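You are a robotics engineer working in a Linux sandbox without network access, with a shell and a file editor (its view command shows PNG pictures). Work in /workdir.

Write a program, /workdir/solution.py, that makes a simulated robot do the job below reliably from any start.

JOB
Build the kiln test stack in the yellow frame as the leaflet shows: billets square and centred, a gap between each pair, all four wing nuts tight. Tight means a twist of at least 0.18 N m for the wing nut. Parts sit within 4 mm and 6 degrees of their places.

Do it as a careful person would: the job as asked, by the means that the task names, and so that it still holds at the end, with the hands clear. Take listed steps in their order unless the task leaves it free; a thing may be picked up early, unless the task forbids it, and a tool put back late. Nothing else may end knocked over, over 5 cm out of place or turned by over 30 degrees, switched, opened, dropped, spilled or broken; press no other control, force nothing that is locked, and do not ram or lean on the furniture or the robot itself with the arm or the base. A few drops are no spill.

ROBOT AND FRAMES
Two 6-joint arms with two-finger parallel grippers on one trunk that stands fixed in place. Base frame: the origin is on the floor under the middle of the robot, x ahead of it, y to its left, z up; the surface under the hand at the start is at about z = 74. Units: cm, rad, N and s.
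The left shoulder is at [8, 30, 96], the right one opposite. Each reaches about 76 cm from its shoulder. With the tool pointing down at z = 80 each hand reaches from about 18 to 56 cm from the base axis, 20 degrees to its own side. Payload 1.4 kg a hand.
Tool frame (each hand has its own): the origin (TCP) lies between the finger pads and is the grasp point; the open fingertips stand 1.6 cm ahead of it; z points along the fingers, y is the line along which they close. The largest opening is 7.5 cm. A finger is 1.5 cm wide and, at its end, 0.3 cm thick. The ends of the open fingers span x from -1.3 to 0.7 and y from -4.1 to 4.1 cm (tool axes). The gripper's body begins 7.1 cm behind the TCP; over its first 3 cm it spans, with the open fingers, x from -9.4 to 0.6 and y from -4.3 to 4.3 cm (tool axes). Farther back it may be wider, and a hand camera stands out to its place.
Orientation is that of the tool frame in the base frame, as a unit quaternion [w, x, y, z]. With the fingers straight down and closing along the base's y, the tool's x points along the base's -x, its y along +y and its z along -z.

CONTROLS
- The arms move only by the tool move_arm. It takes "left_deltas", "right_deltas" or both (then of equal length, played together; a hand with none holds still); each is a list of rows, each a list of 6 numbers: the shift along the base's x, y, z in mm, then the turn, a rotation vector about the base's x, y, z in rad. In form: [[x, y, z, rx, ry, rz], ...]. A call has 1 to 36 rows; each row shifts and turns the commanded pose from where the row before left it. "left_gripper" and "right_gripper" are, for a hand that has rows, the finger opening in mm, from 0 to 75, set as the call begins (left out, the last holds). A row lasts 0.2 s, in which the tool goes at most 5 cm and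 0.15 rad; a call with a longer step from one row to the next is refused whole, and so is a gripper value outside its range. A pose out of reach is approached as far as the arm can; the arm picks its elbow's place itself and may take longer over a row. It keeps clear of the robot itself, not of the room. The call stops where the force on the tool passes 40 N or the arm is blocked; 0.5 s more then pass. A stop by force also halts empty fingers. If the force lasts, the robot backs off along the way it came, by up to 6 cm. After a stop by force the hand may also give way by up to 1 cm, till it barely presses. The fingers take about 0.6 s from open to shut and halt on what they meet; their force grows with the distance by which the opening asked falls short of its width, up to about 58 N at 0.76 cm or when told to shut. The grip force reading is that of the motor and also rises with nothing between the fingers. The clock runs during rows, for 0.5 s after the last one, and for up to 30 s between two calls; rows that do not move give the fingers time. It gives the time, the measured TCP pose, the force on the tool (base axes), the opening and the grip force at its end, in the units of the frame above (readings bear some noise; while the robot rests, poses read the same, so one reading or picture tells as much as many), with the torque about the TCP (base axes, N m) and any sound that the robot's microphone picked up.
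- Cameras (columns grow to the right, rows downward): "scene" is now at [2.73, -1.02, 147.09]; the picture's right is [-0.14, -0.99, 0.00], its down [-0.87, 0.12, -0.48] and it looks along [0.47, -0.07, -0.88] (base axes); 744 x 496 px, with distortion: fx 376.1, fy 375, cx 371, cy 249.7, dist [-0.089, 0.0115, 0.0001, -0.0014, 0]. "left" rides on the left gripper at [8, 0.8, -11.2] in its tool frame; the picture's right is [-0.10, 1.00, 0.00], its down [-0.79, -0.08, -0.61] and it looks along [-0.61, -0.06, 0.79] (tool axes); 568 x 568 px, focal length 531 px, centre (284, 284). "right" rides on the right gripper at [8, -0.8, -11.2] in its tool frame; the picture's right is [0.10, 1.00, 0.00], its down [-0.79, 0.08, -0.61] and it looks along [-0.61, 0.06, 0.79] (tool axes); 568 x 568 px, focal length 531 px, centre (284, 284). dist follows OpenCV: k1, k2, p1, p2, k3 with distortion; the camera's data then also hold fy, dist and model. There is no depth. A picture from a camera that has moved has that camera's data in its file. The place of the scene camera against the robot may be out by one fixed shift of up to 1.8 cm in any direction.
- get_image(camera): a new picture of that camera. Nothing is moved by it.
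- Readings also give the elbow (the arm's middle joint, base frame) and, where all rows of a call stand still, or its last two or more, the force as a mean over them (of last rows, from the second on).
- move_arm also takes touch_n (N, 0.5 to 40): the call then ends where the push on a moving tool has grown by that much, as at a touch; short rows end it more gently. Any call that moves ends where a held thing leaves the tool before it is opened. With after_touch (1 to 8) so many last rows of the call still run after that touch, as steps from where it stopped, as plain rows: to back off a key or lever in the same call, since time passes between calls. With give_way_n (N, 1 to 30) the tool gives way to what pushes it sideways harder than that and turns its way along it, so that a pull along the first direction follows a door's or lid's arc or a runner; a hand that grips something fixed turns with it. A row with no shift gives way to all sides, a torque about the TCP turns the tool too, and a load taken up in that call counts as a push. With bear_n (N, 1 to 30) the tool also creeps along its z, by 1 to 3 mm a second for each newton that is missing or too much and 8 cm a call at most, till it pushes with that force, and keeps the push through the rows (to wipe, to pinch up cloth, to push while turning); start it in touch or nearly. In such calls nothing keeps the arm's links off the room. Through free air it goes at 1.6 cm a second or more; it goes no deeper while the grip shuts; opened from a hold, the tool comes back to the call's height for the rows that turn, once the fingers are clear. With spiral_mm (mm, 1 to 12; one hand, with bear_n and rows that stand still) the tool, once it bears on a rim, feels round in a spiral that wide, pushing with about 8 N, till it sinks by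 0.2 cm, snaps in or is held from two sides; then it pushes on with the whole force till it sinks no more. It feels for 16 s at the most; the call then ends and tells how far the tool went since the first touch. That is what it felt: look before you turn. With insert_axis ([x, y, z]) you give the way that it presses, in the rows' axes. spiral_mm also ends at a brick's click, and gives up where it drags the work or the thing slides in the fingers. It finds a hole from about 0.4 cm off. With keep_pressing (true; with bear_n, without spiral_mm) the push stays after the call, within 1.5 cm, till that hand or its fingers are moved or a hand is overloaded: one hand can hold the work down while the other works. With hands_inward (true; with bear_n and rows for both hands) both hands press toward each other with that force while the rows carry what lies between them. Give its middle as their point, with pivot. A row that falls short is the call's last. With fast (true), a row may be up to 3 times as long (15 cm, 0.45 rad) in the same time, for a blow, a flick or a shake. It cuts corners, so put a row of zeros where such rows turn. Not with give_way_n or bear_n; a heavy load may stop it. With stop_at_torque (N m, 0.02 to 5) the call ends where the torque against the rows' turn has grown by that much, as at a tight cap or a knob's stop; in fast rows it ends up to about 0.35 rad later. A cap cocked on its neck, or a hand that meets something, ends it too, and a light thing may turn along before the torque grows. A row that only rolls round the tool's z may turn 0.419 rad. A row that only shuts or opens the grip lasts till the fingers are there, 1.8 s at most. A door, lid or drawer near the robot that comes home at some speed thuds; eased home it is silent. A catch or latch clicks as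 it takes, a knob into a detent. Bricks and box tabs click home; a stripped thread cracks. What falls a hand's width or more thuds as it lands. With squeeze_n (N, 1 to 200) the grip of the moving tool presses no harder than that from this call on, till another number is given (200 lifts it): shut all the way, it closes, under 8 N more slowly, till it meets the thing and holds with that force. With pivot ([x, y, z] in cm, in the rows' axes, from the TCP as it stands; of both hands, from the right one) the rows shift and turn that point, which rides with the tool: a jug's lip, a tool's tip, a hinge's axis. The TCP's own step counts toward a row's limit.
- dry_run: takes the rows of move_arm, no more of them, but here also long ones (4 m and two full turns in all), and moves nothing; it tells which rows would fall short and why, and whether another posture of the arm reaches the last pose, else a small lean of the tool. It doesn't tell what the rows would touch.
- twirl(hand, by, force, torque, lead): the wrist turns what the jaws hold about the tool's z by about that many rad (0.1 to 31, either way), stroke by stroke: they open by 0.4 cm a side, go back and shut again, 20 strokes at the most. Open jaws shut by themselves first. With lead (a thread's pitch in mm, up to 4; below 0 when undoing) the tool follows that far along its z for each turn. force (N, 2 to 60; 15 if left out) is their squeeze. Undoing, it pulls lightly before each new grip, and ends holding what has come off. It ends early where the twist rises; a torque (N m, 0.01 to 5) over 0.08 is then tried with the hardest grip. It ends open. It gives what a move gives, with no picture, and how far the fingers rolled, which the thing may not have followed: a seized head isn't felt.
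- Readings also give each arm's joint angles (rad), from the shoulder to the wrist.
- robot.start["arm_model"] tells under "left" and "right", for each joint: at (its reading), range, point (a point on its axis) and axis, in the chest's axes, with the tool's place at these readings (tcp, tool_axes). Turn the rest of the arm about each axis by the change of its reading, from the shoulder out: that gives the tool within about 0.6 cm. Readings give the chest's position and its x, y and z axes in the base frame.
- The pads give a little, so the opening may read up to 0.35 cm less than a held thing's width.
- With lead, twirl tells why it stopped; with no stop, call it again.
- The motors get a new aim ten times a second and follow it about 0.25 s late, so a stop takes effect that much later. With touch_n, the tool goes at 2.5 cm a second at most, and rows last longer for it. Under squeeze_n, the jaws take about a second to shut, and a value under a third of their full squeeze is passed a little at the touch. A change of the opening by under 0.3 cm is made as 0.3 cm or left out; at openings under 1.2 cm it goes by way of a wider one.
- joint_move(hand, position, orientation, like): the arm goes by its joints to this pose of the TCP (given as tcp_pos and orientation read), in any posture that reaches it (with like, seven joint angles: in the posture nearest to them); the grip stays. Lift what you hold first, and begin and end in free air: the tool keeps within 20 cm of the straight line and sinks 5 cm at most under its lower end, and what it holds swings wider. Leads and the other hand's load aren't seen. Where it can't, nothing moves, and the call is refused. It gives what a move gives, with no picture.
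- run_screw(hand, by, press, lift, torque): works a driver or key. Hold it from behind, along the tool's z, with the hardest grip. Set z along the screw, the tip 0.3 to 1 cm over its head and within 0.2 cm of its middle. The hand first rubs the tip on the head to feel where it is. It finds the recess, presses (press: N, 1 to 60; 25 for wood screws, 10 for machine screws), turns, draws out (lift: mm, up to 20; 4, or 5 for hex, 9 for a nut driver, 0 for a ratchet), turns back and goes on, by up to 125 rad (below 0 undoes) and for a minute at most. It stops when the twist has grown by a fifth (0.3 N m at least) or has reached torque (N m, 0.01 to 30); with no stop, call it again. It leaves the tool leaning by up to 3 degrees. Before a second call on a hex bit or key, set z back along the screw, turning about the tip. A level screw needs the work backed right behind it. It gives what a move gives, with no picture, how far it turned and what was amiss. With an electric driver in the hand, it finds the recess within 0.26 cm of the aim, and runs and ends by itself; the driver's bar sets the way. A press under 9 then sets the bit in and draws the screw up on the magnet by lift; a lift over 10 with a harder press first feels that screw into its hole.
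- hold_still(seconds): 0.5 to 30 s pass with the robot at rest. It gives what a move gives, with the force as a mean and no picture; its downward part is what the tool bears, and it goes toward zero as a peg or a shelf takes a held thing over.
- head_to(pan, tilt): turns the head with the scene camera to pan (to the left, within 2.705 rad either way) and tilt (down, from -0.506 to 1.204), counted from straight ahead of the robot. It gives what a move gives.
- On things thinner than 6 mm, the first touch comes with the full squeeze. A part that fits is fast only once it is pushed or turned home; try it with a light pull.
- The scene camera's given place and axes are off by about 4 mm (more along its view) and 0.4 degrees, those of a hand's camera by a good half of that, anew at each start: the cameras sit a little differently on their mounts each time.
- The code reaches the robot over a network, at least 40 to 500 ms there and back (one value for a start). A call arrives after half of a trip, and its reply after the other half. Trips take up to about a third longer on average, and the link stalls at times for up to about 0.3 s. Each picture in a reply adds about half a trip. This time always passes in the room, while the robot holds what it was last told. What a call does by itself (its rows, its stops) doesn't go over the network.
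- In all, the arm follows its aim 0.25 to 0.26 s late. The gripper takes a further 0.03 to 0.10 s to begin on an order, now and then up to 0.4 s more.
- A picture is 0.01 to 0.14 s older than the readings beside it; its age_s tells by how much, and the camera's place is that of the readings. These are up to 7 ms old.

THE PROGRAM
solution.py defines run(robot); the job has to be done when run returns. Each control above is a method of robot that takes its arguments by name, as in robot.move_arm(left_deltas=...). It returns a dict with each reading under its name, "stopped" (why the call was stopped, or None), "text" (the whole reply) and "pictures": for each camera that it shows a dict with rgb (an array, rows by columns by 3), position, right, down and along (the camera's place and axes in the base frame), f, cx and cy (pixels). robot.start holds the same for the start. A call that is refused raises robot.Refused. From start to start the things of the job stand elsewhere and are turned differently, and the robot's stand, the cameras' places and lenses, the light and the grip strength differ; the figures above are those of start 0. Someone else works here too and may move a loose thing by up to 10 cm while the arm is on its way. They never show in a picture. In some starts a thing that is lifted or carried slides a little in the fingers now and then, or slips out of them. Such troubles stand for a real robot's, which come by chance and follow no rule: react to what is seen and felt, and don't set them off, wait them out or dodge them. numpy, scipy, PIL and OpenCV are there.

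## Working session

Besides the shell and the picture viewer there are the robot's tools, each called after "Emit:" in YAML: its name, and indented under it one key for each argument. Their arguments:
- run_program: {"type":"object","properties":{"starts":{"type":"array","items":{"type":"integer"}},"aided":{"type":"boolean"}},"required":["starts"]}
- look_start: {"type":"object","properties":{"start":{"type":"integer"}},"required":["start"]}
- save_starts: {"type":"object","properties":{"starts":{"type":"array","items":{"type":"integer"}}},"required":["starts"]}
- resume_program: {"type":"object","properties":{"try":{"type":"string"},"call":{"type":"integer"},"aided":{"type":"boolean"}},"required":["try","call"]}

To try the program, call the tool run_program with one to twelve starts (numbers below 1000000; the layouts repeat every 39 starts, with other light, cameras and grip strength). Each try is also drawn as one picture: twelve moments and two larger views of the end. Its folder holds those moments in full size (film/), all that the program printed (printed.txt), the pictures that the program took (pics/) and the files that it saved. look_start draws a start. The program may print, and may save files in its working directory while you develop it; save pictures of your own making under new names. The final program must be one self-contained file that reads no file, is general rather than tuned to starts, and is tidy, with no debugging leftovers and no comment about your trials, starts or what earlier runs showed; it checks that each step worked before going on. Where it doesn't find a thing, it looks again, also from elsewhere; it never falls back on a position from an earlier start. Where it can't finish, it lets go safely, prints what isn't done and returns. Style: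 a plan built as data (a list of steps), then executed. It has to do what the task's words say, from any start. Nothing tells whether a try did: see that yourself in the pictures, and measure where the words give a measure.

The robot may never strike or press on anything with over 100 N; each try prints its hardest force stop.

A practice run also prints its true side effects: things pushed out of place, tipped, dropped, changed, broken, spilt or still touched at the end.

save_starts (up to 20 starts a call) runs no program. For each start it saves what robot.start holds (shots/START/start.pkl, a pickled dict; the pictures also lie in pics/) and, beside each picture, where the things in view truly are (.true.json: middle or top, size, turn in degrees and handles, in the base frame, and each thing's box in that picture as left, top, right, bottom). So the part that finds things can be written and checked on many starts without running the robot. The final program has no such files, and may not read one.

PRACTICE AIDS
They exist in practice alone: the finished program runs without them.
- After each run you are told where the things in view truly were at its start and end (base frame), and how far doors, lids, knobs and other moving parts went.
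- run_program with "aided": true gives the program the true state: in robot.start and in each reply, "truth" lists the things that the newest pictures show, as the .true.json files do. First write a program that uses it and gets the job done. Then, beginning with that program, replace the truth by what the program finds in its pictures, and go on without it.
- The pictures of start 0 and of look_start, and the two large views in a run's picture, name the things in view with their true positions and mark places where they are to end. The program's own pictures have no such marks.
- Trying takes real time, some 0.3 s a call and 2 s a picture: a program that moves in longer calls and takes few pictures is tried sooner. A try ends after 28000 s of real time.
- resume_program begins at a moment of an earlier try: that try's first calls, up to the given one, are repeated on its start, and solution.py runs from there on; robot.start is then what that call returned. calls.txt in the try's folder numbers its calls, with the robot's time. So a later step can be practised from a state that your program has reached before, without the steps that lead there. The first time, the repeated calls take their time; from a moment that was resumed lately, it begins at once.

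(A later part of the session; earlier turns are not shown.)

```bash
cd /workdir; sed -n 1621,2115p dev/final_out.py
```

```text
LEEWAY = {"red": 0.27, "green": 0.23, "blue": 0.2, "sticker": 0.4, "bar": 0.4}


def grips_of(part):
    """Tool poses in a part's frame with the hand facing along its x, and what each costs."""
    grips, costs, height = [], [], height_of(part)
    for pitch, back, lift in itertools.product((-0.15, 0, 0.15, 0.3, 0.42, 0.54, 0.66),
                                               (-3, -1.5, 0, 1.2, 2.2, 3.3, 4.4, 5.5, 7, 8.6), (0.3, 0.8)):
        low = height / 2 - 1.5 + lift / 2 if is_on_edge(part) else lift - height * (0.5 if is_strip(part) else 0.4)
        R = turn(-Y * pitch) @ DOWN
        grips.append(pose((-back - 0.8 * np.sin(pitch), 0, low + TIP[2] * np.cos(pitch) + 0.6 * abs(np.sin(pitch))), R))
        x, _, z = carry(inverse(grips[-1]), (-ROD_X - 0.2 if is_strip(part) else -9.6, 0, height / 2))
        blind_end = (8 - x) / (11.2 + z) < 0.21
        costs.append(0.06 * back ** 2 + 3 * (pitch - 0.2) ** 2 + 2.5 * (lift - 0.3) + 3 * blind_end)
    return np.array(grips), np.array(costs)


def bearing_of(arm, T):
    return np.arctan2(*(T[:3, 3] - arm.points[0])[1::-1])


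def tightness(arm, Q):
    """A cost for postures near the ends of the joints' ranges."""
    room = np.minimum(Q - arm.limits[:, 0], arm.limits[:, 1] - Q)
    room[..., 2] = np.minimum(room[..., 2], Q[..., 2] - STRAIGHT_ELBOW)
    return (10 * np.maximum(0.2 - room, 0)).sum(-1)


def access(room, arm, part, tools, rise, openings, spare=0.0, table=False):
    """For tool poses at a part: the cost of coming down to each from above, and the best opening."""
    heights = np.linspace(0, rise, max(3, int(rise / 2.5) + 1))
    Q, reached = arm.solve([[raised(T, height) for height in heights] for T in tools])
    reached = reached.all(1) & (Q[..., 2] > STRAIGHT_ELBOW + spare).all(1)
    costs = np.full((len(openings), len(tools)), np.inf)
    if reached.any():
        for i, opening in enumerate(openings):
            gap = arm_clearance(arm, Q[reached], room.things(part), opening, table=table).min(1)
            cost = tightness(arm, Q[reached]).max(1) + 4 * np.maximum(0.5 - gap, 0) + 0.5 * i
            costs[i, reached] = np.where(gap > -0.05, cost, np.inf)
    return costs.min(0) + room.variety(len(tools)), np.array(openings)[costs.argmin(0)]


def pick_options(room, arm, part):
    """For each grip its cost at the part, the opening, and the way round that the part is taken."""
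    grips, _ = grips_of(part)
    openings = width_of(part) + np.array([1.7, 1.1, 0.7])
    options = [access(room, arm, part, part.T @ way @ grips, HOVER, openings, 0.12, part.fallen) for way in (pose(), HALF_TURN)]
    costs, openings = np.array(options).swapaxes(0, 1)
    way = costs.argmin(0)
    crossing = 0.1 * max(0, arm.sign * (room.frame.T[1, 3] - part.T[1, 3]))
    return costs.min(0) + crossing, openings[way, np.arange(len(grips))], way


def entry_height(part, goal):
    """How far above its goal a part is clear of the rods, or of what lies on the table."""
    if lies_low(goal):
        return HOVER
    return TABLE + ROD_TOP + HEIGHT[part.kind] / 2 - goal[2, 3] + 1.2


def place_options(room, arm, part, goal, grips):
    rise, opening = entry_height(part, goal), width_of(part) + 0.8
    costs = np.array([access(room, arm, part, goal @ way @ grips, rise, [opening])[0] for way in (pose(), HALF_TURN)])
    return costs.min(0), costs.argmin(0)


class Move:
    """How one arm takes a part and lays it down at a goal."""

    def __init__(self, cost, arm, part, grip, opening, goal):
        self.cost, self.arm, self.part, self.grip, self.opening, self.goal = cost, arm, part, grip, opening, goal


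def plan_move(room, part, goal, picks, reach=5.6):
    """The best move of a part to a goal, or None; reach is how far from its middle it may be held."""
    grips, grip_costs = grips_of(part)
    moves = []
    for arm, (costs, openings, ways) in picks.items():
        usable = np.flatnonzero(np.isfinite(costs) & (np.abs(grips[:, 0, 3]) < reach + 0.6))
        if len(usable):
            place_costs, place_ways = place_options(room, arm, part, goal, grips[usable])
            total = (costs + grip_costs)[usable] + place_costs + 0.5 * arm.is_parked()
            i, best = total.argmin(), usable[total.argmin()]
            flip = HALF_TURN if ways[best] else pose()
            end = goal @ HALF_TURN if ways[best] != place_ways[i] else goal
            moves.append(Move(total[i], arm, part, flip @ grips[best], openings[best], end))
    return cheapest(moves)


def cheapest(plans):
    return min((plan for plan in plans if plan and np.isfinite(plan.cost)), key=lambda plan: plan.cost, default=None)


def all_picks(room, part):
    return {arm: pick_options(room, arm, part) for arm in room.arms}


def datum(part):
    """The pose from which grips are reckoned: the fingers close level on a nut that has rolled."""
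    return spun(part.T, np.cross(Z, part.T[:3, 2])) if part.kind == "nut" and not is_upright(part) else part.T


def is_pinch(part, grip):
    """Whether a grip holds a nut across its hub, not by the ends of its wings."""
    return part.kind == "nut" and abs(grip[0, 1]) < 0.5


def reach_down(arm, tool, level):
    """Lowers the fingers till they just touch a surface, to get at a wing that lies on it."""
    tool = raised(tool, level - lowest_of(tool, FINGER_ENDS))
    arm.line(raised(tool, 0.7))
    arm.settle(arm.tool(dipped(arm, arm.solve(tool, arm.q)[0], -0.7)), 0.15, depth=0.2, tries=2)
    dip(arm, lowest_of(arm.tool(), FINGER_ENDS) - level + 0.1)


def pick(room, move):
    arm, part = move.arm, move.part
    room.go(arm, arm.solve(raised(datum(part) @ move.grip, HOVER))[0], move.opening)
    room.confirm(arm, part)
    tool = datum(part) @ move.grip
    gap = arm_clearance(arm, arm.solve([tool], arm.q)[0], room.things(part), move.opening, table=False)
    check(gap > -0.25, "there is no room for the fingers at the %s" % part.kind)
    above = shifted(tool, 1.6 * Z if part.kind == "nut" else (min(height_of(part), 3) + 0.3) * part.T[:3, 2])
    arm.line(above)
    width, leeway = (1.55, 0.75) if is_pinch(part, move.grip) else (width_of(part), 0.5)
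    arm.settle(above, 0.3 * (move.opening - width), depth=0.3, tries=3)
    if part.kind == "nut" and not is_upright(part):
        level = lowest_of(part.T, NUT_CORNERS)
        reach_down(arm, tool, level)
        check(lowest_of(arm.tool(), FINGER_ENDS) < level + 0.6 + 0.15 * room.setbacks, "the fingers met something")
    else:
        arm.line(tool)
        check(arm.tool()[2, 3] < tool[2, 3] + 0.7, "the fingers met something")
        arm.settle(tool, 0.17, tries=2)
    arm.set_fingers(0)
    check(abs(arm.opening - width) < leeway, "the fingers missed the %s" % part.kind)
    part.placed = False
    closing = arm.tool()[:3, 1]
    part.T = shifted(part.T, closing * (closing @ (arm.tool()[:3, 3] - part.T[:3, 3])))
    arm.hold(part)
    arm.taken_at = arm.tool()
    check(arm.line(raised(arm.tool(), HOVER - 1)), "the %s didn't come up" % part.kind)
    room.see_held(arm)


def tool_for(arm, goal):
    """The tool pose that has the held part at a goal. A nut's skew in the fingers is of no account."""
    by_wings = arm.held.kind == "nut" and not is_pinch(arm.held, inverse(arm.grip))
    return goal @ inverse(spun(arm.grip, Y) if by_wings else arm.grip)


def ends_of(arm):
    """Where the rods enter the held part, or like points on a billet, in the tool frame."""
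    if arm.held.kind == "nut":
        return arm.grip[None, :3, 3]
    return carry(arm.grip, [(end * ROD_X, 0, -HEIGHT[arm.held.kind] / 2) for end in (-1, 1)])


def let_go(arm, rest, rise):
    """Opens the fingers, which leaves the held part at the pose rest, and draws the hand up."""
    part, arm.held = arm.held, None
    part.T = rest
    arm.set_fingers(width_of(part) + 0.9)
    arm.line(raised(arm.tool(), rise), 2.5)


def lay_down(room, arm, goal, within):
    part = arm.held
    rise = entry_height(part, goal)
    Q, reached = arm.solve(raised(tool_for(arm, goal), rise))
    check(reached, "the place is out of reach with this grip")
    room.go(arm, Q)
    room.see_held(arm)
    check(arm.line(raised(tool_for(arm, goal), 1.2), 2), "the %s met something" % part.kind)
    room.see_held(arm)
    arm.settle(raised(tool_for(arm, goal), 0.5), within, ends_of(arm), depth=0.3)
    arm.line(raised(tool_for(arm, goal), -0.05))
    let_go(arm, goal, min(rise, 6))


def dipped(arm, q, depth):
    """The posture that is lower by a turn of the shoulder alone."""
    return q - np.eye(6)[1] * depth / arm.jacobian(q)[2, 1]


class HoleSearch:
    """Weighs, tap by tap, how far a strip's holes may truly be from where the camera puts them."""

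    HOLES = np.array([(-ROD_X, 0, 0), (ROD_X, 0, 0)])

    def __init__(self, entry, random):
        self.entry = entry
        self.errors = random.normal(0, 0.11, (800, 1, 2)) + random.normal(0, 0.05, (800, 1, 1)) * ((0, -1), (0, 1))
        self.weights = np.ones(len(self.errors))

    def chances(self, offsets):
        return 0.9 * np.exp(-(np.linalg.norm(offsets + self.errors, axis=-1) / 0.15) ** 4)

    def aim(self):
        """The pose over the rods at which both holes are likeliest to go in."""
        options = np.vstack([np.zeros((1, 2, 2)), -self.errors[:200 * (self.weights != 1).any()]])
        best = max(options, key=lambda offsets: self.weights @ self.chances(offsets).prod(1))
        return self.entry @ flat(*best.mean(0), 0, (best[1, 1] - best[0, 1]) / (2 * ROD_X))

    def tapped(self, T, entered):
        chances = self.chances((carry(inverse(self.entry) @ T, self.HOLES) - self.HOLES)[:, :2])
        self.weights *= np.where(entered, chances + 0.05, 1 - chances).prod(1)


def hover_over(room, arm, goal, looks):
    """Brings the held part to where a dip of the shoulder alone takes it down to the goal."""
    for _ in range(max(1, looks)):
        if looks:
            room.see_held(arm)
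        before = arm.q
        above = arm.tool(dipped(arm, arm.solve(tool_for(arm, goal), arm.q)[0], -0.5))
        arm.settle(above, 0.07, ends_of(arm), depth=0.25, tries=6 if looks else 4)
        if np.abs(arm.q - before).max() < 0.01:
            break


def dip(arm, depth):
    arm.follow([dipped(arm, arm.q, depth * share) for share in eased(abs(depth), 0.3)], touching=depth > 0)


def heights_over(arm, T):
    """How far the held strip's ends are above where they would be at this pose."""
    return carry(arm.tool(), ends_of(arm))[:, 2] + HEIGHT[arm.held.kind] / 2 - T[2, 3]


def find_rods(room, arm, search):
    """Taps the held strip on the rods till both of its holes have gone past the search's entry."""
    part, entry = arm.held, search.entry
    for tap in range(18):
        hover_over(room, arm, search.aim(), 0 if tap % 4 else 3)
        dip(arm, part.T[2, 3] - entry[2, 3] + 0.85)
        if part.T[2, 3] < entry[2, 3] - 0.2:
            room.see_held(arm)
        heights = heights_over(arm, entry)
        through = heights.max() < -0.28
        search.tapped(part.T, through | (heights < -0.45))
        if through:
            return
        dip(arm, heights.min() - 0.6)
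    raise Trouble("the %s's holes don't find the rods" % part.kind)


def thread_on(room, arm, goal):
    """Lowers a sticker or bar over its two rods. It may catch again on the shoulders where their threads end."""
    part = arm.held
    rise = entry_height(part, goal)
    Q, reached = arm.solve(raised(tool_for(arm, goal), rise))
    check(reached, "the rods are out of reach with this grip")
    room.go(arm, Q)
    search = HoleSearch(raised(goal, rise - 1.2), room.random)
    find_rods(room, arm, search)
    shoulder = search.entry = raised(search.entry, -THREAD)
    for _ in range(6):
        arm.line(raised(tool_for(arm, goal), 0.1), 1.5, touch_n=22)
        if part.T[2, 3] < goal[2, 3] + 1.5 and heights_over(arm, shoulder).max() < -0.45:
            return let_go(arm, goal, min(rise, 6))
        arm.relax()
        room.see_held(arm)
        heights = heights_over(arm, shoulder)
        if heights.max() > -0.45:
            search.tapped(part.T, heights < -0.45)
            dip(arm, heights.min() - 0.6)
            find_rods(room, arm, search)
    raise Trouble("the %s sticks on the rods" % part.kind)


def sits_at(part, goal):
    offset, angle = part.T[:3, 3] - goal[:3, 3], abs(wrapped(yaw_of(part.T) - yaw_of(goal), np.pi))
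    if is_strip(part):
        offset[:2] *= (0.5, 1)      # the camera is least sure along it, where the rods hold it anyway
    return norm(offset[:2]) < LEEWAY[part.kind] and abs(offset[2]) < 0.45 and angle < 0.04


def stack_part(room, kind, goal):
    """Brings a part of this kind to its place in the stack."""
    for _ in range(8):
        if room.placed_at(kind, goal):
            return
        parts = room.loose(kind)
        check(parts, "no loose %s is in sight" % kind)
        picks = {part: all_picks(room, part) for part in [part for part in parts if not lies_low(part.T)] or parts}
        move = cheapest([plan_move(room, part, goal, options) for part, options in picks.items()])
        if not move:
            bring_nearer(room, picks, goal)
            continue
        arm, part = move.arm, move.part
        pick(room, move)
        if is_strip(part):
            thread_on(room, arm, move.goal)
        else:
            lay_down(room, arm, move.goal, 0.1)
        if not (room.find_again(arm, part) or room.oversee([part])):
            room.forget(part)
            raise Trouble("the %s isn't where it was laid" % kind)
        part.placed = sits_at(part, goal)
        if part.placed and is_strip(part):
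            part.T = move.goal
    raise Trouble("the %s can't be brought to its place" % kind)


def true_up(room, kind, *goals):
    """Checks a pair of billets from above. One that is off its place is laid anew, allowing for the hand camera's error."""
    aims = list(goals)
    for _ in range(5):
        for aim in aims:
            stack_part(room, kind, aim)
        parts = [room.placed_at(kind, goal) for goal in goals]
        believed = [part.T[:3, 3] for part in parts]
        room.oversee(parts)
        astray = [i for i, part in enumerate(parts) if not sits_at(part, goals[i])]
        if not astray:
            room.top_billets = kind, *goals
            return
        i = astray[0]
        aims[i] = shifted(goals[i], np.clip(believed[i] - parts[i].T[:3, 3], -0.2, 0.2))
        parts[i].placed = False
    raise Trouble("the %s billets don't lie square and centred" % kind)


# ---------------------------------------------------------------- parts that lie badly

POKES = ((0.6, 0), (0.78, 0), (0.9, 0.8), (0.9, -0.8), (1.08, 0.95), (1.08, -0.95))     # pitch and roll of fingertips in a hole


def table_gap(room, part, poses, margin=1.0):
    """The least gap of a part, lying at each of the poses, from other things and the table's edge."""
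    local = np.array([(x, y, 0) for x in np.linspace(-1, 1, 13) for y in (-1, 0, 1)]) * part.shape.boxes[0, 1]
    points = local @ poses[..., :3, :3].swapaxes(-1, -2) + poses[..., None, :3, 3]
    points[..., 2] = TABLE + 0.5
    gap = clearance(points, np.zeros(len(local)), room.things(part), table=False)
    return np.where(room.table.on_table(points, margin).all(-1), gap, -1.0)


def best_of(costs, count):
    order = np.argsort(costs)[:count]
    return order[np.isfinite(costs[order])]


def free_spots(room, part, gap):
    """Poses in which a part would lie on the table with a gap around it, the nearer ones first."""
    x, y, _ = part.T[:3, 3]
    z = TABLE + height_of(part) / 2
    spots = np.array([flat(*values) for values in room.random.uniform((26, -66, z, -1.6), (58, 66, z, 1.6), (8000, 4))])
    spots = spots[table_gap(room, part, spots, 2 * gap) > gap]
    return spots[np.argsort(np.linalg.norm(spots[:, :2, 3] - (x, y), axis=1) + room.random.uniform(0, 50, len(spots)))[:200]]


def plan_transfer(room, part, picks, spots, onward):
    """The best move of a part to one of some spots, each with a cost of going on from it, or None."""
    grips, grip_costs = grips_of(part)
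    onward = onward + 0.03 * np.linalg.norm(spots[:, :2, 3] - part.T[:2, 3], axis=1)
    spots, onward = spots[np.isfinite(onward)], onward[np.isfinite(onward)]
    moves = []
    for arm, (costs, openings, ways) in picks.items():
        for i in best_of(costs + grip_costs, 6 if len(spots) else 0):
            flip = HALF_TURN if ways[i] else pose()
            laying = access(room, arm, part, spots @ grips[i], HOVER, [width_of(part) + 1.7])[0]
            total = costs[i] + grip_costs[i] + laying + onward
            moves.append(Move(total.min(), arm, part, flip @ grips[i], openings[i], spots[total.argmin()] @ flip))
    return cheapest(moves)


def plan_relay(room, part, goal, picks):
    """A move to a spot on the table from where the part can be taken to its goal, or None."""
    grips, grip_costs = grips_of(part)
    spots = free_spots(room, part, 1.2)
    onward = np.full(len(spots), np.inf)
    for arm in room.arms if len(spots) else ():
        costs = place_options(room, arm, part, goal, grips)[0] + grip_costs
        for i in best_of(np.where(np.abs(grips[:, 0, 3]) < 5, costs, np.inf), 2):
            taking = access(room, arm, part, spots @ grips[i], HOVER, [width_of(part) + 1.7], 0.12)[0]
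            onward = np.minimum(onward, taking + costs[i])
    return plan_transfer(room, part, picks, spots, onward)


def lay_flat(room, part):
    """Lays a fallen part flat on the table. One on its edge is leaned over till it drops on its face."""
    spots = free_spots(room, part, 2.8 if is_on_edge(part) else 1.2)
    if is_on_edge(part):
        leaning = [spot @ pose(R=turn(X * room.random.choice((-0.87, 0.87)))) for spot in spots]
        spots = np.array([raised(T, TABLE + 0.25 - lowest_of(T, corners_of(part))) for T in leaning]).reshape(-1, 4, 4)
    move = plan_transfer(room, part, all_picks(room, part), spots, 0.1 * np.abs(spots[:, 0, 3] - 40))
    check(move, "the fallen %s can't be taken as it lies" % part.kind)
    arm = move.arm
    pick(room, move)
    if not is_on_edge(part):
        lay_down(room, arm, move.goal, 0.3)
        part.fallen = False
        return
    room.go(arm, arm.solve(raised(tool_for(arm, move.goal), 3))[0])
    arm.line(tool_for(arm, move.goal), 1.0)
    arm.held = None
    room.forget(part)
    arm.set_fingers(width_of(part) + 0.7)
    arm.line(arm.tool() @ pose(-3 * Z), 0.7)
    arm.line(raised(arm.tool(), 3))


def trailing(T, hole, paths, wheelbase):
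    """Poses of a strip that is pulled by a hole along each path, its far end trailing."""
    toward = np.tile(np.sign(hole) * T[:3, 0], (len(paths), 1))
    poses = np.tile(T, (*paths.shape[:2], 1, 1))
    for i in range(1, paths.shape[1]):
        toward = unit(paths[:, i] - paths[:, i - 1] + wheelbase * toward)
        poses[:, i, :3, 0] = np.sign(hole) * toward
        poses[:, i, :3, 1] = np.cross(Z, poses[:, i, :3, 0])
        poses[:, i, :2, 3] = (paths[:, i] - abs(hole) * toward)[:, :2]
    return poses


def stretch(arm, poses, grip):
    """How far out the wrist has to be to take a strip at these poses."""
    wrists = [poses[..., :2, :] @ (way @ grip @ (-4.4, 0, -22, 1)) for way in (pose(), HALF_TURN)]
    return np.linalg.norm(np.array(wrists) - arm.points[0, :2], axis=-1).min(0)


def poking(point, R):
    """The tool pose that has the lowest corner of the shut fingers at a point."""
    corners = FINGER_ENDS @ R.T
    lowest = corners[corners[:, 2] < corners[:, 2].min() + 0.05].mean(0)
    return pose(point - lowest, R)


class Drag:
    """How one arm pulls a strip over the table with its fingertips in a hole."""

    def __init__(self, cost, arm, part, hole, R, path):
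        self.cost, self.arm, self.part, self.hole, self.R, self.path = cost, arm, part, hole, R, path

    def start(self):
        return carry(self.part.T, (self.hole, 0, HEIGHT[self.part.kind] / 2))


def plan_drag(room, part):
    random = room.random
    grips, grip_costs = grips_of(part)
    usual = grips[np.argmin(grip_costs)]
    drags = []
    for arm, hole in itertools.product(room.arms, (-ROD_X, ROD_X)):
        start = carry(part.T, (hole, 0, HEIGHT[part.kind] / 2))
        bearing = np.arctan2(*(start - arm.points[0])[1::-1])
        leans = [(swing, rank, *poke) for swing in (0, -0.3, 0.3, -0.6, 0.6) for rank, poke in enumerate(POKES)]
        Rs = [turn(Z * (bearing + swing)) @ turn(-Y * pitch) @ DOWN @ turn(Z * roll) for swing, _, pitch, roll in leans]
        costs = access(room, arm, part, [poking(start - 0.5 * Z, R) for R in Rs], 3.5, [0.0], 0.1)[0]
        costs += [0.4 * abs(swing) + 0.25 * rank for swing, rank, _, _ in leans]
        if not np.isfinite(costs).any():
            continue
        angles = bearing + np.pi + random.uniform(-1.7, 1.7, (400, 1)) * (1, 0.6) + random.normal(0, 0.4, (400, 2)) * (0, 1)
        legs = np.dstack([np.cos(angles), np.sin(angles), 0 * angles]) * random.uniform(1.5, 16, (400, 2, 1))
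        paths = start + np.cumsum(np.repeat(np.concatenate([0 * legs[:, :1], legs / 8], 1), (1, 8, 8), 1), 1)
        outcomes = np.array([trailing(part.T, hole, paths, wheelbase) for wheelbase in (12.5, 25)])
        gaps = table_gap(room, part, outcomes)
        travel = np.linalg.norm(paths - start, axis=2)
        short = np.maximum(np.minimum(1.2, gaps[..., :1] - 0.3 + 0.1 * travel) - gaps, 0).max((0, 2))
        reach = np.maximum(stretch(arm, outcomes[:, :, -1], usual).mean(0), 43)
        scores = 0.3 * reach + 5 * short + 0.03 * np.abs(legs).sum((1, 2))
        scores[(short > 0.6) | (travel[:, -1] < 4)] = np.inf
        for i, j in itertools.product(best_of(costs, 4), best_of(scores, 14)):
            drags.append(Drag(costs[i] + scores[j], arm, part, hole, Rs[i], paths[j] - start))
    for drag in sorted(drags, key=lambda drag: drag.cost)[:150]:
        Q, reached = drag.arm.solve([poking(drag.start() + shift - 0.3 * Z, drag.R) for shift in drag.path[::2]])
        if reached.all() and Q[:, 2].min() > STRAIGHT_ELBOW and arm_clearance(drag.arm, Q, room.things(part), 0.0).min() > 0.3:
            return drag
    return None


def pull_over(room, drag):
    arm, part = drag.arm, drag.part
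    room.go(arm, arm.solve(poking(drag.start() + 3 * Z, drag.R))[0], 0.0)
    room.confirm(arm, part)
    start = drag.start()
    arm.line(poking(start + 0.6 * Z, drag.R))
    arm.settle(poking(start + 0.6 * Z, drag.R), 0.12, depth=0.3, tries=4)
    arm.line(poking(start - 0.7 * Z, drag.R), 0.6, touching=True)
    shifts = np.vstack([np.linspace(a, b, int(norm(b - a) / 0.7) + 2)[1:] for a, b in zip(drag.path, drag.path[1:])])
    arm.slack = np.clip(arm.slack, -2 * FRICTION, 2 * FRICTION)
    arm.follow(arm.solve([poking(start + shift - 0.7 * Z, drag.R) for shift in shifts], arm.q)[0], touching=True)
    arm.line(raised(arm.tool(), 4))
    unmoved, part.T = Thing(part.kind, part.T), trailing(part.T, drag.hole, (start + drag.path)[None], 18)[0, -1]
    room.last_seen = [part.T[:3, 3], start]
    view = room.survey()[0]
    if room.missing(part.kind) and not room.in_sight(view, unmoved, 0.95):      # the fingertips may have slipped out of the hole
        room.parts.append(unmoved)


def bring_nearer(room, picks, goal):
    """Lays one of the parts where it can be taken from, or else pulls one nearer."""
    move = cheapest([plan_relay(room, part, goal, options) for part, options in picks.items()
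                     if any(np.isfinite(costs).any() for costs, _, _ in options.values())])
    if move:
```

```bash
cd /workdir; sed -n 2116,2400p dev/final_out.py
```

```text
        pick(room, move)
        lay_down(room, move.arm, move.goal, 0.3)
        return
    drag = cheapest([plan_drag(room, part) for part in picks])
    check(drag, "no part of that kind is within reach")
    pull_over(room, drag)


# ---------------------------------------------------------------- taking up the wing nuts

WING_END = np.array([0, 0, 1.57])       # midway between the flat ends of the wings
PINCH = np.array([0.0, 0, 1.0])         # where the pads hold those ends, tool frame
NUT_OPENING = 5.2
LEANS = np.array([-0.45, -0.3, -0.15, 0, 0.15, 0.3, 0.45, 0.6, 0.78])    # of a hand at the table
RESTS = ((0, 0), (np.pi / 2, 0), (np.pi / 2, 0.3), (np.pi / 2, -0.3), (2.0, 0))    # tip and roll of a nut at rest
LEAD_IN = 0.8                           # how far a nut slides down its rod before the thread begins


def resting(x, y, yaw, tip=0.0, roll=0.0, level=TABLE):
    """A nut on a level surface, tipped about the line of its wings and rolled about its bore."""
    T = flat(x, y, level, yaw) @ pose(R=turn(X * tip) @ turn(Z * roll))
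    return raised(T, level - lowest_of(T, NUT_CORNERS))


def hub_of(nut):
    return carry(nut.T, Z)


def spot_nut(view, place, radius, others, level=TABLE, needed=0.66):
    """The nut that best explains the edges near a place on a level surface, or None."""
    line = np.arange(-radius, radius + 0.01, 0.17)
    shifts = np.stack(np.meshgrid(line, line), -1).reshape(-1, 2)
    shifts = shifts[np.linalg.norm(shifts, axis=1) < radius]
    shifts = np.c_[shifts, np.zeros(len(shifts))]
    middle = np.r_[place[:2], level + 1.0]
    free, below = (clearance((middle + shifts - down * Z)[:, None], np.zeros(1), others) for down in (0, 1))
    shifts = shifts[(free > 0.5) & (below < 1.2)]
    moves = (view.project(middle + shifts) - view.project(middle))[:, None]
    guesses = []
    for tip, roll in RESTS if len(shifts) else ():
        found = []
        for yaw in np.arange(0, 2 * np.pi if tip else np.pi, np.pi / 16):
            nut = Thing("nut", resting(*place[:2], yaw, tip, roll, level))
            nut.T[:2, 3] -= nut.T[:2, 2]
            edges = Edges(view, nut, [], 6)
            if len(edges.points) > 15:
                scores = edges.agreement(2, moves).mean(1)
                nut.T = shifted(nut.T, shifts[scores.argmax()])
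                found.append((scores.max(), nut))
        guesses += sorted(found, key=lambda guess: -guess[0])[:3]
    best = 0.38, None
    for _, nut in guesses:
        ray = unit(nut.T[:3, 3] - view.T[:3, 3])
        doubt = spread((0.25, 0.25, 0.2), (0, 0, 0.15)) + rocking(nut) + moving(0.3 * ray / ray[2])
        fit = Fit([view], [nut], {nut: doubt}, others, spacing=3).search(2).refine()
        edges = Edges(view, nut, others, 3)
        score = edges.agreement(1).sum() / max(len(edges.points), 110)
        ray = nut.T[:3, 3] - view.T[:3, 3]
        nut.T = shifted(nut.T, ray * (level - lowest_of(nut.T, NUT_CORNERS)) / ray[2])
        if score > best[0] and fit.support()[0] > needed and not overlaps(nut, others):
            best = score, nut
    return best[1]


def vantages(room, place, distance):
    """Arms and postures that have the hand's camera about this far from a place, with a clear sight of it. The best first."""
    around = place + Z + distance * np.vstack([0.04 * circle(4), 0.15 * circle(8)])
    stack = [room.frame] + [part for part in room.parts if part.placed]
    ways = list(itertools.product((0, -0.7, 0.7, -1.3, 1.3), (0, 0.3, 0.6), (0, 4, 8)))
    looks = []
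    for arm in room.arms:
        tools = []
        for swing, lean, farther in ways:
            R = turn(Z * (bearing_of(arm, pose(place)) + swing)) @ turn(-Y * lean) @ DOWN
            tools.append(pose(place - R @ (arm.mount[:3, 3] + (distance + farther) * SIGHT), R))
        Q, reached = arm.solve(tools)
        gaps = clearance(*arm.spheres(Q, hand_spheres(7.5, arm.sign)), room.things())
        usable = reached & (Q[:, 2] > STRAIGHT_ELBOW) & (gaps > 0.6) & (arm_clearance(arm, Q, [], 7.5) > 0)
        for i in np.flatnonzero(usable):
            swing, lean, farther = ways[i]
            hidden = np.any([thing.covers(carry(tools[i], arm.mount[:3, 3]), around) for thing in stack], 0).mean()
            cost = tightness(arm, Q[i]) + 0.3 * swing ** 2 + 3 * lean + 0.6 * farther + 0.05 * norm(place - arm.points[0])
            looks.append((cost + 10 * hidden + 5 * max(1.5 - gaps[i], 0) + room.variety(), arm, Q[i]))
    return [(arm, q) for _, arm, q in sorted(looks, key=lambda look: look[0])]


def glance(room, nut):
    """Finds from close by how the nuts lie around one whose place is only roughly known."""
    place = nut.T[:3, 3] + Z
    for arm, q in vantages(room, place, 21)[:3]:
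        room.go(arm, q, 7.5)
        view = room.look(arm)
        near = [part for part in room.loose("nut") if norm(hub_of(part) - place) < 5]
        found = []
        for radius in (2.5, 6, 6):
            seen = spot_nut(view, place, radius, room.things(*near) + found, needed=0.73 - 0.01 * room.setbacks)
            if seen:
                found.append(seen)
            elif radius > 3:
                break
        if found:
            arm.fit(view, found, {seen: sliding(seen, 1.5, 1.5, 0.1) + rocking(seen) for seen in found}, room.things(*near))
            room.parts = [part for part in room.parts if part not in near] + found
            return
    room.dismiss(nut)


def choose_nut(room, goal):
    """The handiest loose nut for a rod, seen from close by. One that has dropped on the frame comes first."""
    def effort(nut):
        other_side = (goal[1, 3] - room.frame.T[1, 3]) * (nut.T[1, 3] - room.frame.T[1, 3]) < 0
        return other_side + 0.01 * norm(nut.T[:3, 3] - goal[:3, 3]) + room.variety() - 2 * (hub_of(nut)[2] > TABLE + 1.4)

    while room.loose("nut"):
        nut = min(room.loose("nut"), key=effort)
        if nut.shape is not NUT_ANY_WAY:
            return nut
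        glance(room, nut)
    raise Trouble("no loose wing nut is in sight")


def nut_grip(pitch):
    """The tool pose, in a nut's frame, that holds it by the ends of its wings."""
    R = turn(X * pitch) @ turn(Z * np.pi / 2) @ DOWN
    return pose(WING_END - R @ PINCH, R)


def hub_grip(point, facing, pitch):
    """The tool pose that has the fingers on both sides of a hub that stands at a point."""
    R = turn(Z * facing) @ turn(-Y * pitch) @ DOWN
    corner = point + 0.35 * Z - (0.63 - 0.8 * pitch) * heading(facing)
    return pose(corner - R @ (0.63, 0, TIP[2]), R)


def nut_picks(room, arm, nut):
    """The ways to take a nut from the table: cost, which way round, and the pitch against it."""
    options = [(way, lean - tip_of(datum(nut) @ way), lean) for way in (pose(), HALF_TURN) for lean in LEANS]
    tools = [datum(nut) @ way @ nut_grip(pitch) for way, pitch, _ in options]
    costs = access(room, arm, nut, tools, HOVER, [NUT_OPENING], 0.12)[0]
    return [(cost + lean ** 2, way, pitch) for cost, (way, pitch, lean) in zip(costs, options) if np.isfinite(cost)]


def rod_approach(room, arm, nut, goal, pitch):
    """The cost of setting a nut on its rod with a grip of this pitch, and the nut's best pose there."""
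    swings = np.array([0, -0.35, 0.35, -0.7, 0.7, -1.1, 1.1])
    goals = [flat(*goal[:3, 3], bearing_of(arm, goal) + swing - np.pi / 2) for swing in swings]
    tools = [raised(T, -LEAD_IN - 0.2) @ nut_grip(pitch) for T in goals]
    costs = access(room, arm, nut, tools, 4, [NUT_OPENING], 0.15)[0] + 0.5 * np.abs(swings) + 7 * pitch ** 2
    return costs.min(), goals[costs.argmin()]


def plan_nut(room, nut, goal):
    """The next move of a nut: to its rod, or to a spot where it stands better. None if there is none."""
    picks = {arm: nut_picks(room, arm, nut) for arm in room.arms}
    finals = {arm: [rod_approach(room, arm, nut, goal, lean) for lean in LEANS] for arm in room.arms}
    moves = []
    for arm, options in picks.items():
        for cost, way, pitch in options if is_upright(nut) else ():
            final, end = finals[arm][np.abs(LEANS - pitch).argmin()]
            moves.append(Move(cost + final, arm, nut, way @ nut_grip(pitch), NUT_OPENING, end @ way))
    direct = cheapest(moves)
    if direct and direct.cost < 2.5:
        return direct
    stand = {arm: [(ends[i][0], LEANS[i]) for i in best_of(np.array([cost for cost, _ in ends]), 2)]
             for arm, ends in finals.items()}
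    lie = {arm: [(0.0, LEANS[-1] - np.pi / 2), (0.0, LEANS[0] + np.pi / 2)] for arm in room.arms}
    return (cheapest([direct, plan_nut_relay(room, nut, picks, 0.0, stand)])
            or plan_nut_relay(room, nut, picks, np.pi / 2, lie) or plan_pinch(room, nut))


def nut_spots(room, nut):
    """Free places on the table for a nut, as x, y and yaw."""
    x, y, _ = nut.T[:3, 3]
    spots = np.vstack([room.random.normal((x, y, 0), (2, 2, 9), (40, 3)),
                       room.random.uniform((25, y - 40, -4), (55, y + 40, 4), (160, 3))])
    places = np.c_[spots[:, :2], np.full(len(spots), TABLE + 1)]
    return spots[(clearance(places[:, None], np.ones(1), room.things(nut), False) > 2.9) & room.table.on_table(places, 4)]


def plan_pinch(room, nut):
    """A move to a handier spot with the nut held across its hub, for where its wings' ends can't be got at."""
    foot = flat(*hub_of(nut)[:2], lowest_of(nut.T, NUT_CORNERS), yaw_of(datum(nut)))
    tools = np.array([hub_grip(foot[:3, 3], yaw_of(foot) + way, lean) for way in (0, np.pi) for lean in LEANS])
    shifts = np.array([flat(x, y, TABLE, yaw) @ inverse(foot) for x, y, yaw in nut_spots(room, nut)])
    moves = []
    for arm in room.arms if len(shifts) else ():
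        costs, openings = access(room, arm, nut, tools, HOVER, [4.0, 3.2])
        costs += np.tile(LEANS, 2) ** 2
        for i in best_of(costs, 2):
            ends = shifts @ tools[i]
            total = costs[i] + access(room, arm, nut, ends, HOVER, [NUT_OPENING], 0.1)[0]
            total += 0.2 * np.abs(np.linalg.norm(ends[:, :2, 3] - arm.points[0, :2], axis=1) - 42)
            total += 0.03 * np.linalg.norm(ends[:, :3, 3] - foot[:3, 3], axis=1)
            moves.append(Move(total.min(), arm, nut, inverse(datum(nut)) @ tools[i], openings[i], shifts[total.argmin()] @ nut.T))
    return cheapest(moves)


def plan_nut_relay(room, nut, picks, tip, onward_grips):
    """The best move to a spot where the nut rests with this tip and can be taken with one of some grips."""
    spots = nut_spots(room, nut)
    rests = np.array([resting(*spot, tip) for spot in spots]).reshape(-1, 4, 4)
    onward = np.full(len(spots), np.inf)
    for arm, way in itertools.product(room.arms, (pose(), HALF_TURN)):
        for cost, pitch in onward_grips[arm] if len(spots) else ():
            if abs(pitch + tip_of(rests[0] @ way)) < 0.8:
                taking = access(room, arm, nut, rests @ way @ nut_grip(pitch), HOVER, [NUT_OPENING], 0.2)[0]
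                onward = np.minimum(onward, taking + cost)
    onward += 2.5 + 0.02 * np.linalg.norm(spots[:, :2] - nut.T[:2, 3], axis=1)
    moves = []
    for arm, options in picks.items():
        for cost, way, pitch in sorted(options, key=lambda option: option[0]):
            rest = min((tip, -tip), key=lambda angle: abs(pitch + angle))
            release = np.clip(pitch + rest, -0.5, 0.88) - pitch
            chosen = best_of(onward, 40)
            if abs(release - rest) < 0.36 and len(chosen) and sum(move.arm is arm for move in moves) < 4:
                goals = np.array([resting(*spot + (0, 0, np.pi * (rest < 0)), release) for spot in spots[chosen]])
                total = onward[chosen] + access(room, arm, nut, goals @ nut_grip(pitch), HOVER, [NUT_OPENING], 0.1)[0]
                total += cost + 5 * (release - rest) ** 2
                moves.append(Move(total.min(), arm, nut, way @ nut_grip(pitch), NUT_OPENING, goals[total.argmin()] @ way))
    return cheapest(moves)


def set_down(room, arm, goal):
    """Puts the held nut on the table. Let go with a small tip, it settles."""
    nut = arm.held
    room.go(arm, arm.solve(raised(tool_for(arm, goal), 2.5))[0])
    room.see_held(arm)
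    arm.line(raised(tool_for(arm, goal), -0.15), 1.0)
    let_go(arm, flat(*hub_of(nut)[:2], TABLE), HOVER)
    seen = spot_nut(room.look(arm), nut.T[:3, 3], 2.0, room.things(nut))
    if seen:
        nut.T = seen.T
    else:
        nut.shape = NUT_ANY_WAY


def set_on_rod(room, arm, goal):
    """Lowers the held nut over the top of its rod, feeling for the bore.

    The camera is least sure of the nut's distance and tends to overrate it, so the aims lie along its line of sight."""
    nut = arm.held
    room.go(arm, arm.solve(raised(tool_for(arm, goal), 2.5))[0])
    sight = unit(goal[:3, 3] - arm.camera(arm.solve(tool_for(arm, goal), arm.q)[0])[:3, 3])
    for beyond in (0.2, 0.1, 0.35, 0.22, 0.0):
        hover_over(room, arm, shifted(goal, beyond * sight), 3)
        dip(arm, nut.T[2, 3] - goal[2, 3] + LEAD_IN + 0.4)
        if nut.T[2, 3] > goal[2, 3] - 0.6:
            arm.feel_in(-Z)
        arm.relax()
        room.see_held(arm)
        offset = nut.T[:3, 3] - goal[:3, 3]
        if offset[2] < -0.6 and norm((offset - 0.3 * sight)[:2]) < 0.4:
            nut.placed = True
            return let_go(arm, flat(*goal[:2, 3], goal[2, 3] - LEAD_IN, yaw_of(nut.T)), 2.5)
        arm.line(raised(arm.tool(), 0.8 - offset[2]))
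    raise Trouble("the wing nut doesn't go over its rod")


def bring_nut(room, kind, goal):
    """Brings a wing nut to the top of a rod, standing it up first if it lies on its side."""
    if room.placed_at(kind, goal):
        return room.placed_at(kind, goal)
    nut = None
    for _ in range(7):
        if not nut or nut.shape is NUT_ANY_WAY:
            nut = choose_nut(room, goal)
        move = plan_nut(room, nut, goal)
        if not move:
            room.dismiss(nut)
            raise Trouble("the wing nut can't be taken as it lies")
        pick(room, move)
        if not lies_low(move.goal):
            set_on_rod(room, move.arm, move.goal)
            return nut
        set_down(room, move.arm, move.goal)
    raise Trouble("the wing nut can't be brought to its rod")


# ---------------------------------------------------------------- turning the wing nuts

THREAD_PITCH = 0.125
BAR_TOP = TABLE + 14.8
WIDE = 6.4          # the opening with which the fingers go back round the wings
TIGHT = 0.45        # N m; well over the job's 0.18, as the joints' friction shows in the reading
LAG = 0.5           # how far the wings may lag behind a grip on the hub
```

```bash
cd /workdir; sed -n 2401,2740p dev/final_out.py
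```

```text
STROKES = ((np.pi, 0.13, 0), (np.pi / 2, LAG, 3), (np.pi / 2, 0.26, 7), (np.pi / 2, 0.13, 10))     # turn, room beyond it, cost
CLUTCH = 36         # N; a squeeze that lets the hub slip once the nut is tight


def see_on_rod(room, arm, nut):
    """Measures how a nut's wings stand. Its height is kept from the count of turns unless that is far out."""
    view, counted = arm.look(), nut.T
    moves = np.stack(np.meshgrid(*[np.arange(-24, 25, 2)] * 2), -1).reshape(-1, 1, 2)
    scores = {}
    for yaw in np.arange(0, np.pi, np.pi / 24):
        edges = Edges(view, Thing("nut", flat(*counted[:3, 3], yaw)), room.things(nut), 5)
        scores[yaw] = edges.agreement(1, moves).sum(1).max() / max(len(edges.points), 60)
    nut.T = flat(*counted[:3, 3], max(scores, key=scores.get))
    found = arm.fit(view, [nut, *room.landmarks()], {nut: spread((0.03, 0.03, 0.2), (0.005, 0.005, 0.06))}, room.things(), 0.55)
    height = nut.T[2, 3] if abs(nut.T[2, 3] - counted[2, 3]) > 0.25 else counted[2, 3]
    nut.T = flat(*counted[:2, 3], height, yaw_of(nut.T)) if found else counted
    return found


class Wrench:
    """One arm that turns a nut clockwise, in strokes of a half or a quarter turn that all end at one facing.

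    The fingers hold the hub with the wings between them, or else the ends of the wings."""

    def __init__(self, cost, arm, nut, pitch, end, stroke, spare):
        self.cost, self.arm, self.nut, self.pitch = cost, arm, nut, pitch
        self.end, self.stroke, self.spare = end, stroke, spare

    def tool(self, facing):
        return hub_grip(self.nut.T[:3, 3], facing, self.pitch)

    def facing(self):
        return self.end + wrapped(facing_of(self.arm.tool()) - self.end - 1) + 1

    def swing(self, facing, speed, **options):
        here = self.facing()
        facings = np.linspace(here, facing, int(abs(facing - here) / speed) + 2)[1:]
        return self.arm.follow(self.arm.solve([self.tool(facing) for facing in facings])[0], **options)

    def approach(self, room):
        for share in (0.6, 0.2, 0.9):
            room.go(self.arm, self.arm.solve(raised(self.tool(self.end + share * self.stroke), 2.8))[0], WIDE)
            if see_on_rod(room, self.arm, self.nut):
                return check(self.arm.line(self.tool(self.facing())), "the fingers met something")
        if self.nut.T[2, 3] > BAR_TOP + 0.6:
            room.forget(self.nut)
        raise Trouble("the wing nut doesn't show on its rod")

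    def go_back(self, room):
        """Opens and swings to where the fingers are square to the wings, with the longest way to go.

        A grip on the hub leaves the wings some play, so a grip on their ends needs a look first."""
        if self.stroke < np.pi and not self.by_ends():
            self.arm.set_fingers(WIDE)
            see_on_rod(room, self.arm, self.nut)
        latest = self.end + self.stroke + (LAG if self.stroke < np.pi else self.spare)
        start = min(latest - (latest - yaw_of(self.nut.T)) % self.stroke, self.end + self.stroke + self.spare)
        wait = int(self.arm.opening < NUT_OPENING)
        check(self.swing(start, 0.135, opening=WIDE, wait=wait), "the fingers caught on the wing nut")
        self.arm.settle(self.tool(start), 0.2, tries=2)

    def by_ends(self):
        return self.arm.opening > 3.3

    def turn_to(self, facing, speed, squeeze=200):
        """Turns the nut with the fingers shut on it."""
        before, wait = self.facing(), int(self.arm.opening > NUT_OPENING)
        done = self.swing(facing, speed, opening=0, squeeze_n=squeeze, touching=True, wait=wait)
        x, y, z = self.nut.T[:3, 3]
        sunk = THREAD_PITCH * (before - self.facing()) / (2 * np.pi)
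        self.nut.T = flat(x, y, z - sunk, self.facing() + self.by_ends() * np.pi / 2)
        check(done or "left the tool" in self.arm.reply["text"], "the hand was stopped on the wing nut")

    def check_grip(self):
        check(1.1 < self.arm.opening < 1.9 or self.by_ends(), "the fingers don't sit square on the wing nut")

    def twist(self):
        lever = (self.arm.tool()[:3, 3] - self.nut.T[:3, 3]) / 100
        return self.arm.torque[2] + np.cross(lever, self.arm.force)[2]

    def tightens(self):
        """Makes one stroke in steps, and tells whether the nut got tight.

        A light grip on the hub gives way before the thread can be harmed. The wings' ends are
        held hard and turned in short steps, so that they never slip out of the fingers."""
        self.turn_to(self.facing() - 0.02, 0.05)
        self.check_grip()
        by_ends, twists = self.by_ends(), [self.twist()]
        while self.facing() > self.end + 0.05:
            step = (0.12 if max(twists) < 0.25 else 0.075) if by_ends else (0.28 if twists[-1] < 0.17 else 0.14)
            self.turn_to(max(self.end, self.facing() - step), 0.1, 200 if by_ends else CLUTCH)
            twists.append(self.twist())
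            giving_way = not by_ends and self.arm.opening > 1.72
            if min(twists[-2:]) > TIGHT or giving_way and max(twists[-2:]) > TIGHT:
                return True
            self.check_grip()
        return False

    def leave(self):
        self.arm.relax()
        self.arm.set_fingers(WIDE)
        self.arm.line(raised(self.arm.tool(), 2.8), 2.5)


def plan_wrench(room, nut):
    wrenches = []
    step = np.pi / 24
    others = room.things(nut, room.frame)
    for arm, pitch in itertools.product(room.arms, (0, 0.15, 0.3, 0.45, 0.6, 0.7, 0.8, 0.87)):
        facings = bearing_of(arm, nut.T) + step * np.arange(-15, 16)
        tools = [hub_grip(nut.T[:3, 3], facing, pitch) for facing in facings]
        Q, reached = arm.solve([[raised(tool, up) for up in (BAR_TOP - nut.T[2, 3], 3)] for tool in tools])
        usable = reached.all(1) & (Q[:, 0, 2] > STRAIGHT_ELBOW - 0.08)
        gaps = arm_clearance(arm, Q[:, 0], others, WIDE)
        costs = tightness(arm, Q).max(1) + 10 * np.maximum(-0.1 - gaps, 0) + 4 * pitch + 0.5 * arm.is_parked() + room.variety()
        costs[~usable | (gaps < -0.35)] = np.inf
        for stroke, spare, extra in STROKES:
            count = round((stroke + spare) / step) + 1
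            for first in range(len(facings) - count + 1):
                cost = costs[first:first + count].max() + 0.02 * abs(first + count // 2 - 15) + extra
                wrenches.append(Wrench(cost, arm, nut, pitch, facings[first] + step / 2, stroke, spare))
    wrench = cheapest(wrenches)
    check(wrench, "no hand has room to turn the wing nut")
    return wrench


def run_down(room, kind, goal):
    """Screws a nut down to just above the bar. Tightened alone, it would lever up the bar's other end."""
    nut = bring_nut(room, kind, goal)
    wrench = plan_wrench(room, nut)
    for _ in range(4):
        wrench.approach(room)
        while nut.T[2, 3] > BAR_TOP + 0.05:
            wrench.go_back(room)
            left = 2 * np.pi * (nut.T[2, 3] - BAR_TOP - 0.04) / THREAD_PITCH
            wrench.turn_to(max(wrench.end, wrench.facing() - left), 0.135)
            wrench.check_grip()
            check(wrench.twist() < TIGHT or nut.T[2, 3] < BAR_TOP + 0.25, "the wing nut jams above the bar")
        wrench.leave()
        if see_on_rod(room, wrench.arm, nut) and nut.T[2, 3] < BAR_TOP + 0.05:
            return
    raise Trouble("the wing nut doesn't go down its rod")


def tighten(room, kind, goal):
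    """Turns a nut on till it is seated and withstands the twist."""
    wrench = plan_wrench(room, room.placed_at(kind, goal))
    wrench.approach(room)
    for _ in range(round(7 * np.pi / wrench.stroke)):
        wrench.go_back(room)
        if wrench.tightens():
            return wrench.leave()
    raise Trouble("the wing nut doesn't get tight")


# ---------------------------------------------------------------- after a setback

def put_back(room, arm):
    """Lays the held part down where it was taken from."""
    part = arm.held
    if room.frame.distance(part.T[:3, 3]) < 8:
        arm.line(raised(arm.tool(), max(0.5, TABLE + ROD_TOP + 3 - part.T[2, 3])))
    room.travel(arm, arm.solve(raised(arm.taken_at, HOVER - 1))[0])
    arm.line(raised(arm.taken_at, 0.1), 0.8)
    let_go(arm, part.T, HOVER)


def free_hands(room):
    """Empties the hands and draws them up from whatever they touch."""
    for arm in room.arms:
        part = arm.held
        if part and arm.opening < 0.3:
            room.forget(part)
            arm.held = part = None
        if part:
            arm.hold(part)
            put_back(room, arm)
        elif not arm.is_parked():
            arm.relax()
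            if arm.opening > 0.1:
                arm.set_fingers(arm.opening + 1.0)
            arm.line(raised(arm.tool(), 4))


def look_at(room, place, distance, choice):
    """Takes a hand's camera to one of the vantages of a place. Gives the arm, or None if none gets there."""
    options = vantages(room, place, distance)
    if options:
        arm, q = options[(room.setbacks - 1 + choice) % len(options)]
        room.go(arm, q, 7.5)
        return arm


def examine(room, part, views):
    """Finds out how a part lies that has turned up somewhere new, adding views from close by to the given ones."""
    for choice in range(2):
        arm = look_at(room, part.T[:3, 3], 33, choice)
        if not arm or not part.fallen and room.find_again(arm, part, 0.88):
            return
        views = [*views, room.look(arm)]
        support, found = locate(part, views, room.things(part))
        if support > (0.87, 0.74)[choice]:
            room.parts[room.parts.index(part)] = found
            return
    if part.fallen:
        room.forget(part)
    elif not room.find_again(arm, part, 0.55):
        room.parts.remove(part)


def search_frame(room):
    """Looks for a wing nut that has dropped on the stack or on the frame's plate, and makes sure from close by."""
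    top, plate = BAR_TOP - HEIGHT["bar"], TABLE + PLATE[2]
    for x, levels in ((0, (top, BAR_TOP)), (-ROD_X, (plate,)), (ROD_X, (plate,))):
        place = carry(room.frame.T, (x, 0, levels[0] - TABLE))
        arm = look_at(room, place, 27, 0)
        view = arm and room.look(arm)
        for level in levels if arm else ():
            nut = spot_nut(view, place, 11, room.things(), level)
            closer = nut and look_at(room, hub_of(nut), 21, 1)
            nut = closer and spot_nut(room.look(closer), hub_of(nut), 1.5, room.things(), level, 0.75)
            if nut:
                return room.parts.append(nut)


def look_around(room):
    """Finds the loose parts anew, with a hand's camera where the head's doesn't show them."""
    before = [part for part in room.parts if not part.fallen]
    nut_lost = room.missing("nut") and len(room.landmarks()) > 2
    views = room.survey()
    if nut_lost and (room.setbacks > 1 or any(room.frame.distance(place) < 10 for place in room.last_seen)):
        search_frame(room)
    behind = [carry(room.frame.T, (18, y, 0)) for y in (0, 14, -14)]
    for part in [part for part in room.parts if part.kind != "nut"]:
        if not any(old.kind == part.kind and norm(old.T[:3, 3] - part.T[:3, 3]) < 1.0 for old in before):
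            examine(room, part, views)
    for place in room.last_seen + behind:
        arm = any(map(room.missing, COUNTS)) and look_at(room, np.r_[place[:2], TABLE], 34, 0)
        if arm:
            view = room.look(arm)
            for part in room.search(view, [flat_guesses, fallen_guesses], place, 22, 0.68):
                examine(room, part, [view, *views])
            spots = TablePlan(view, room.things(), room.table).spots()
            room.parts += room.nuts_at([(score / 3, spot) for score, spot in spots if norm((spot - place)[:2]) < 18])


def recover(room):
    """Gets back to where a step can begin: hands empty, parts flat on the table, the top billets true."""
    free_hands(room)
    look_around(room)
    for _ in range(4):
        fallen = [part for part in room.parts if part.fallen]
        if fallen:
            part = max(fallen, key=lambda part: part.T[2, 3])
            lay_flat(room, part)
            if part not in room.parts:
                look_around(room)
    height = max((part.T[2, 3] for part in room.parts if part.placed), default=0)
    if room.top_billets and height < room.top_billets[1][2, 3] + 0.5:
        true_up(room, *room.top_billets)


# ---------------------------------------------------------------- the plan

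BILLET_X = 3.7
CREEP = {"red": 0.0, "green": 0.04, "blue": 0.1}    # tightening draws the billets this far toward the bar that is clamped first
ATTEMPTS = 14
SETBACKS = Trouble, ValueError, IndexError      # the last two where a picture leaves nothing to reckon with


def get_ready(room):
    room.survey()
    for arm in room.arms:
        room.calibrate(arm)


def clear_hands(room):
    for arm in room.arms:
        room.park(arm)


def make_plan():
    """The leaflet's steps: what each is, its action, the kind of part, and places in the frame's own axes."""
    plan, level = [("find the parts", get_ready, None, [])], RAIL[2]
    for kind in ("red", "sticker", "green", "sticker", "blue", "bar"):
        z = level + HEIGHT[kind] / 2
        level += HEIGHT[kind]
        if kind in ("sticker", "bar"):
            plan += [("thread on a " + kind, stack_part, kind, [flat(0, side * ROD_Y, z)]) for side in (1, -1)]
        else:
            places = [flat(side * BILLET_X, CREEP[kind], z, np.pi / 2) for side in (1, -1)]
            plan += [("lay a %s billet" % kind, stack_part, kind, [place]) for place in places]
            plan += [("true up the %s billets" % kind, true_up, kind, places)]
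    rods = [flat(x * ROD_X, y * ROD_Y, ROD_TOP) for y in (1, -1) for x in (1, -1)]
    for rod in rods:
        plan += [("set on a wing nut", bring_nut, "nut", [rod]), ("run down a wing nut", run_down, "nut", [rod])]
    plan += [("tighten a wing nut", tighten, "nut", [rod]) for rod in rods[::-1]]
    return plan + [("clear the hands", clear_hands, None, [])]


def carry_out(room, name, action, kind, places):
    """Does one step of the plan, with new attempts after setbacks. Tells whether it is done."""
    for room.setbacks in range(ATTEMPTS):
        try:
            if room.setbacks:
                recover(room)
            details = [kind, *(room.frame.T @ place for place in places)] if kind else []
            action(room, *details)
            return True
        except (*SETBACKS, room.robot.Refused) as trouble:
            print("%s: %s" % (name, trouble))
    return False


def give_up(room, steps):
    for _ in range(3):
        try:
            free_hands(room)
            clear_hands(room)
            break
        except (*SETBACKS, room.robot.Refused) as trouble:
            print("letting go:", trouble)
    print("Not done: %s, and the %d steps after it." % (steps[0][0], len(steps) - 1))


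def run(robot):
    room, plan = Room(robot), make_plan()
    for index, step in enumerate(plan):
        if not carry_out(room, *step):
            return give_up(room, plan[index:])
    print("The stack is built and its four wing nuts are tight.")
```

```bash
cd /workdir; grep -n -A3 "found = arm.fit(view, \[part\], {part: doubt}" src/g_scene.py; grep -n "note(" src/*.py | wc -l; grep -n "# DEV" src/*.py | head -20
```

```text
229:        found = arm.fit(view, [part], {part: doubt}, self.things(), needed) and not has_other_paint(view, part)
230-        note("found", part.kind, found, part.T[:3, 3], np.degrees(yaw_of(part.T)), view=view, things=[self.frame, part])
231-        return found
232-
41
src/a_geometry.py:18:def note(*values, **more):  # DEV
src/a_geometry.py:19:    pass  # DEV
src/j_nuts.py:54:            nut.support = fit.support()  # DEV
src/j_nuts.py:55:    nut = best[1]  # DEV
src/z_plan.py:160:            isinstance(trouble, Trouble) or __import__("traceback").print_exc(-3, __import__("sys").stdout)  # DEV
```

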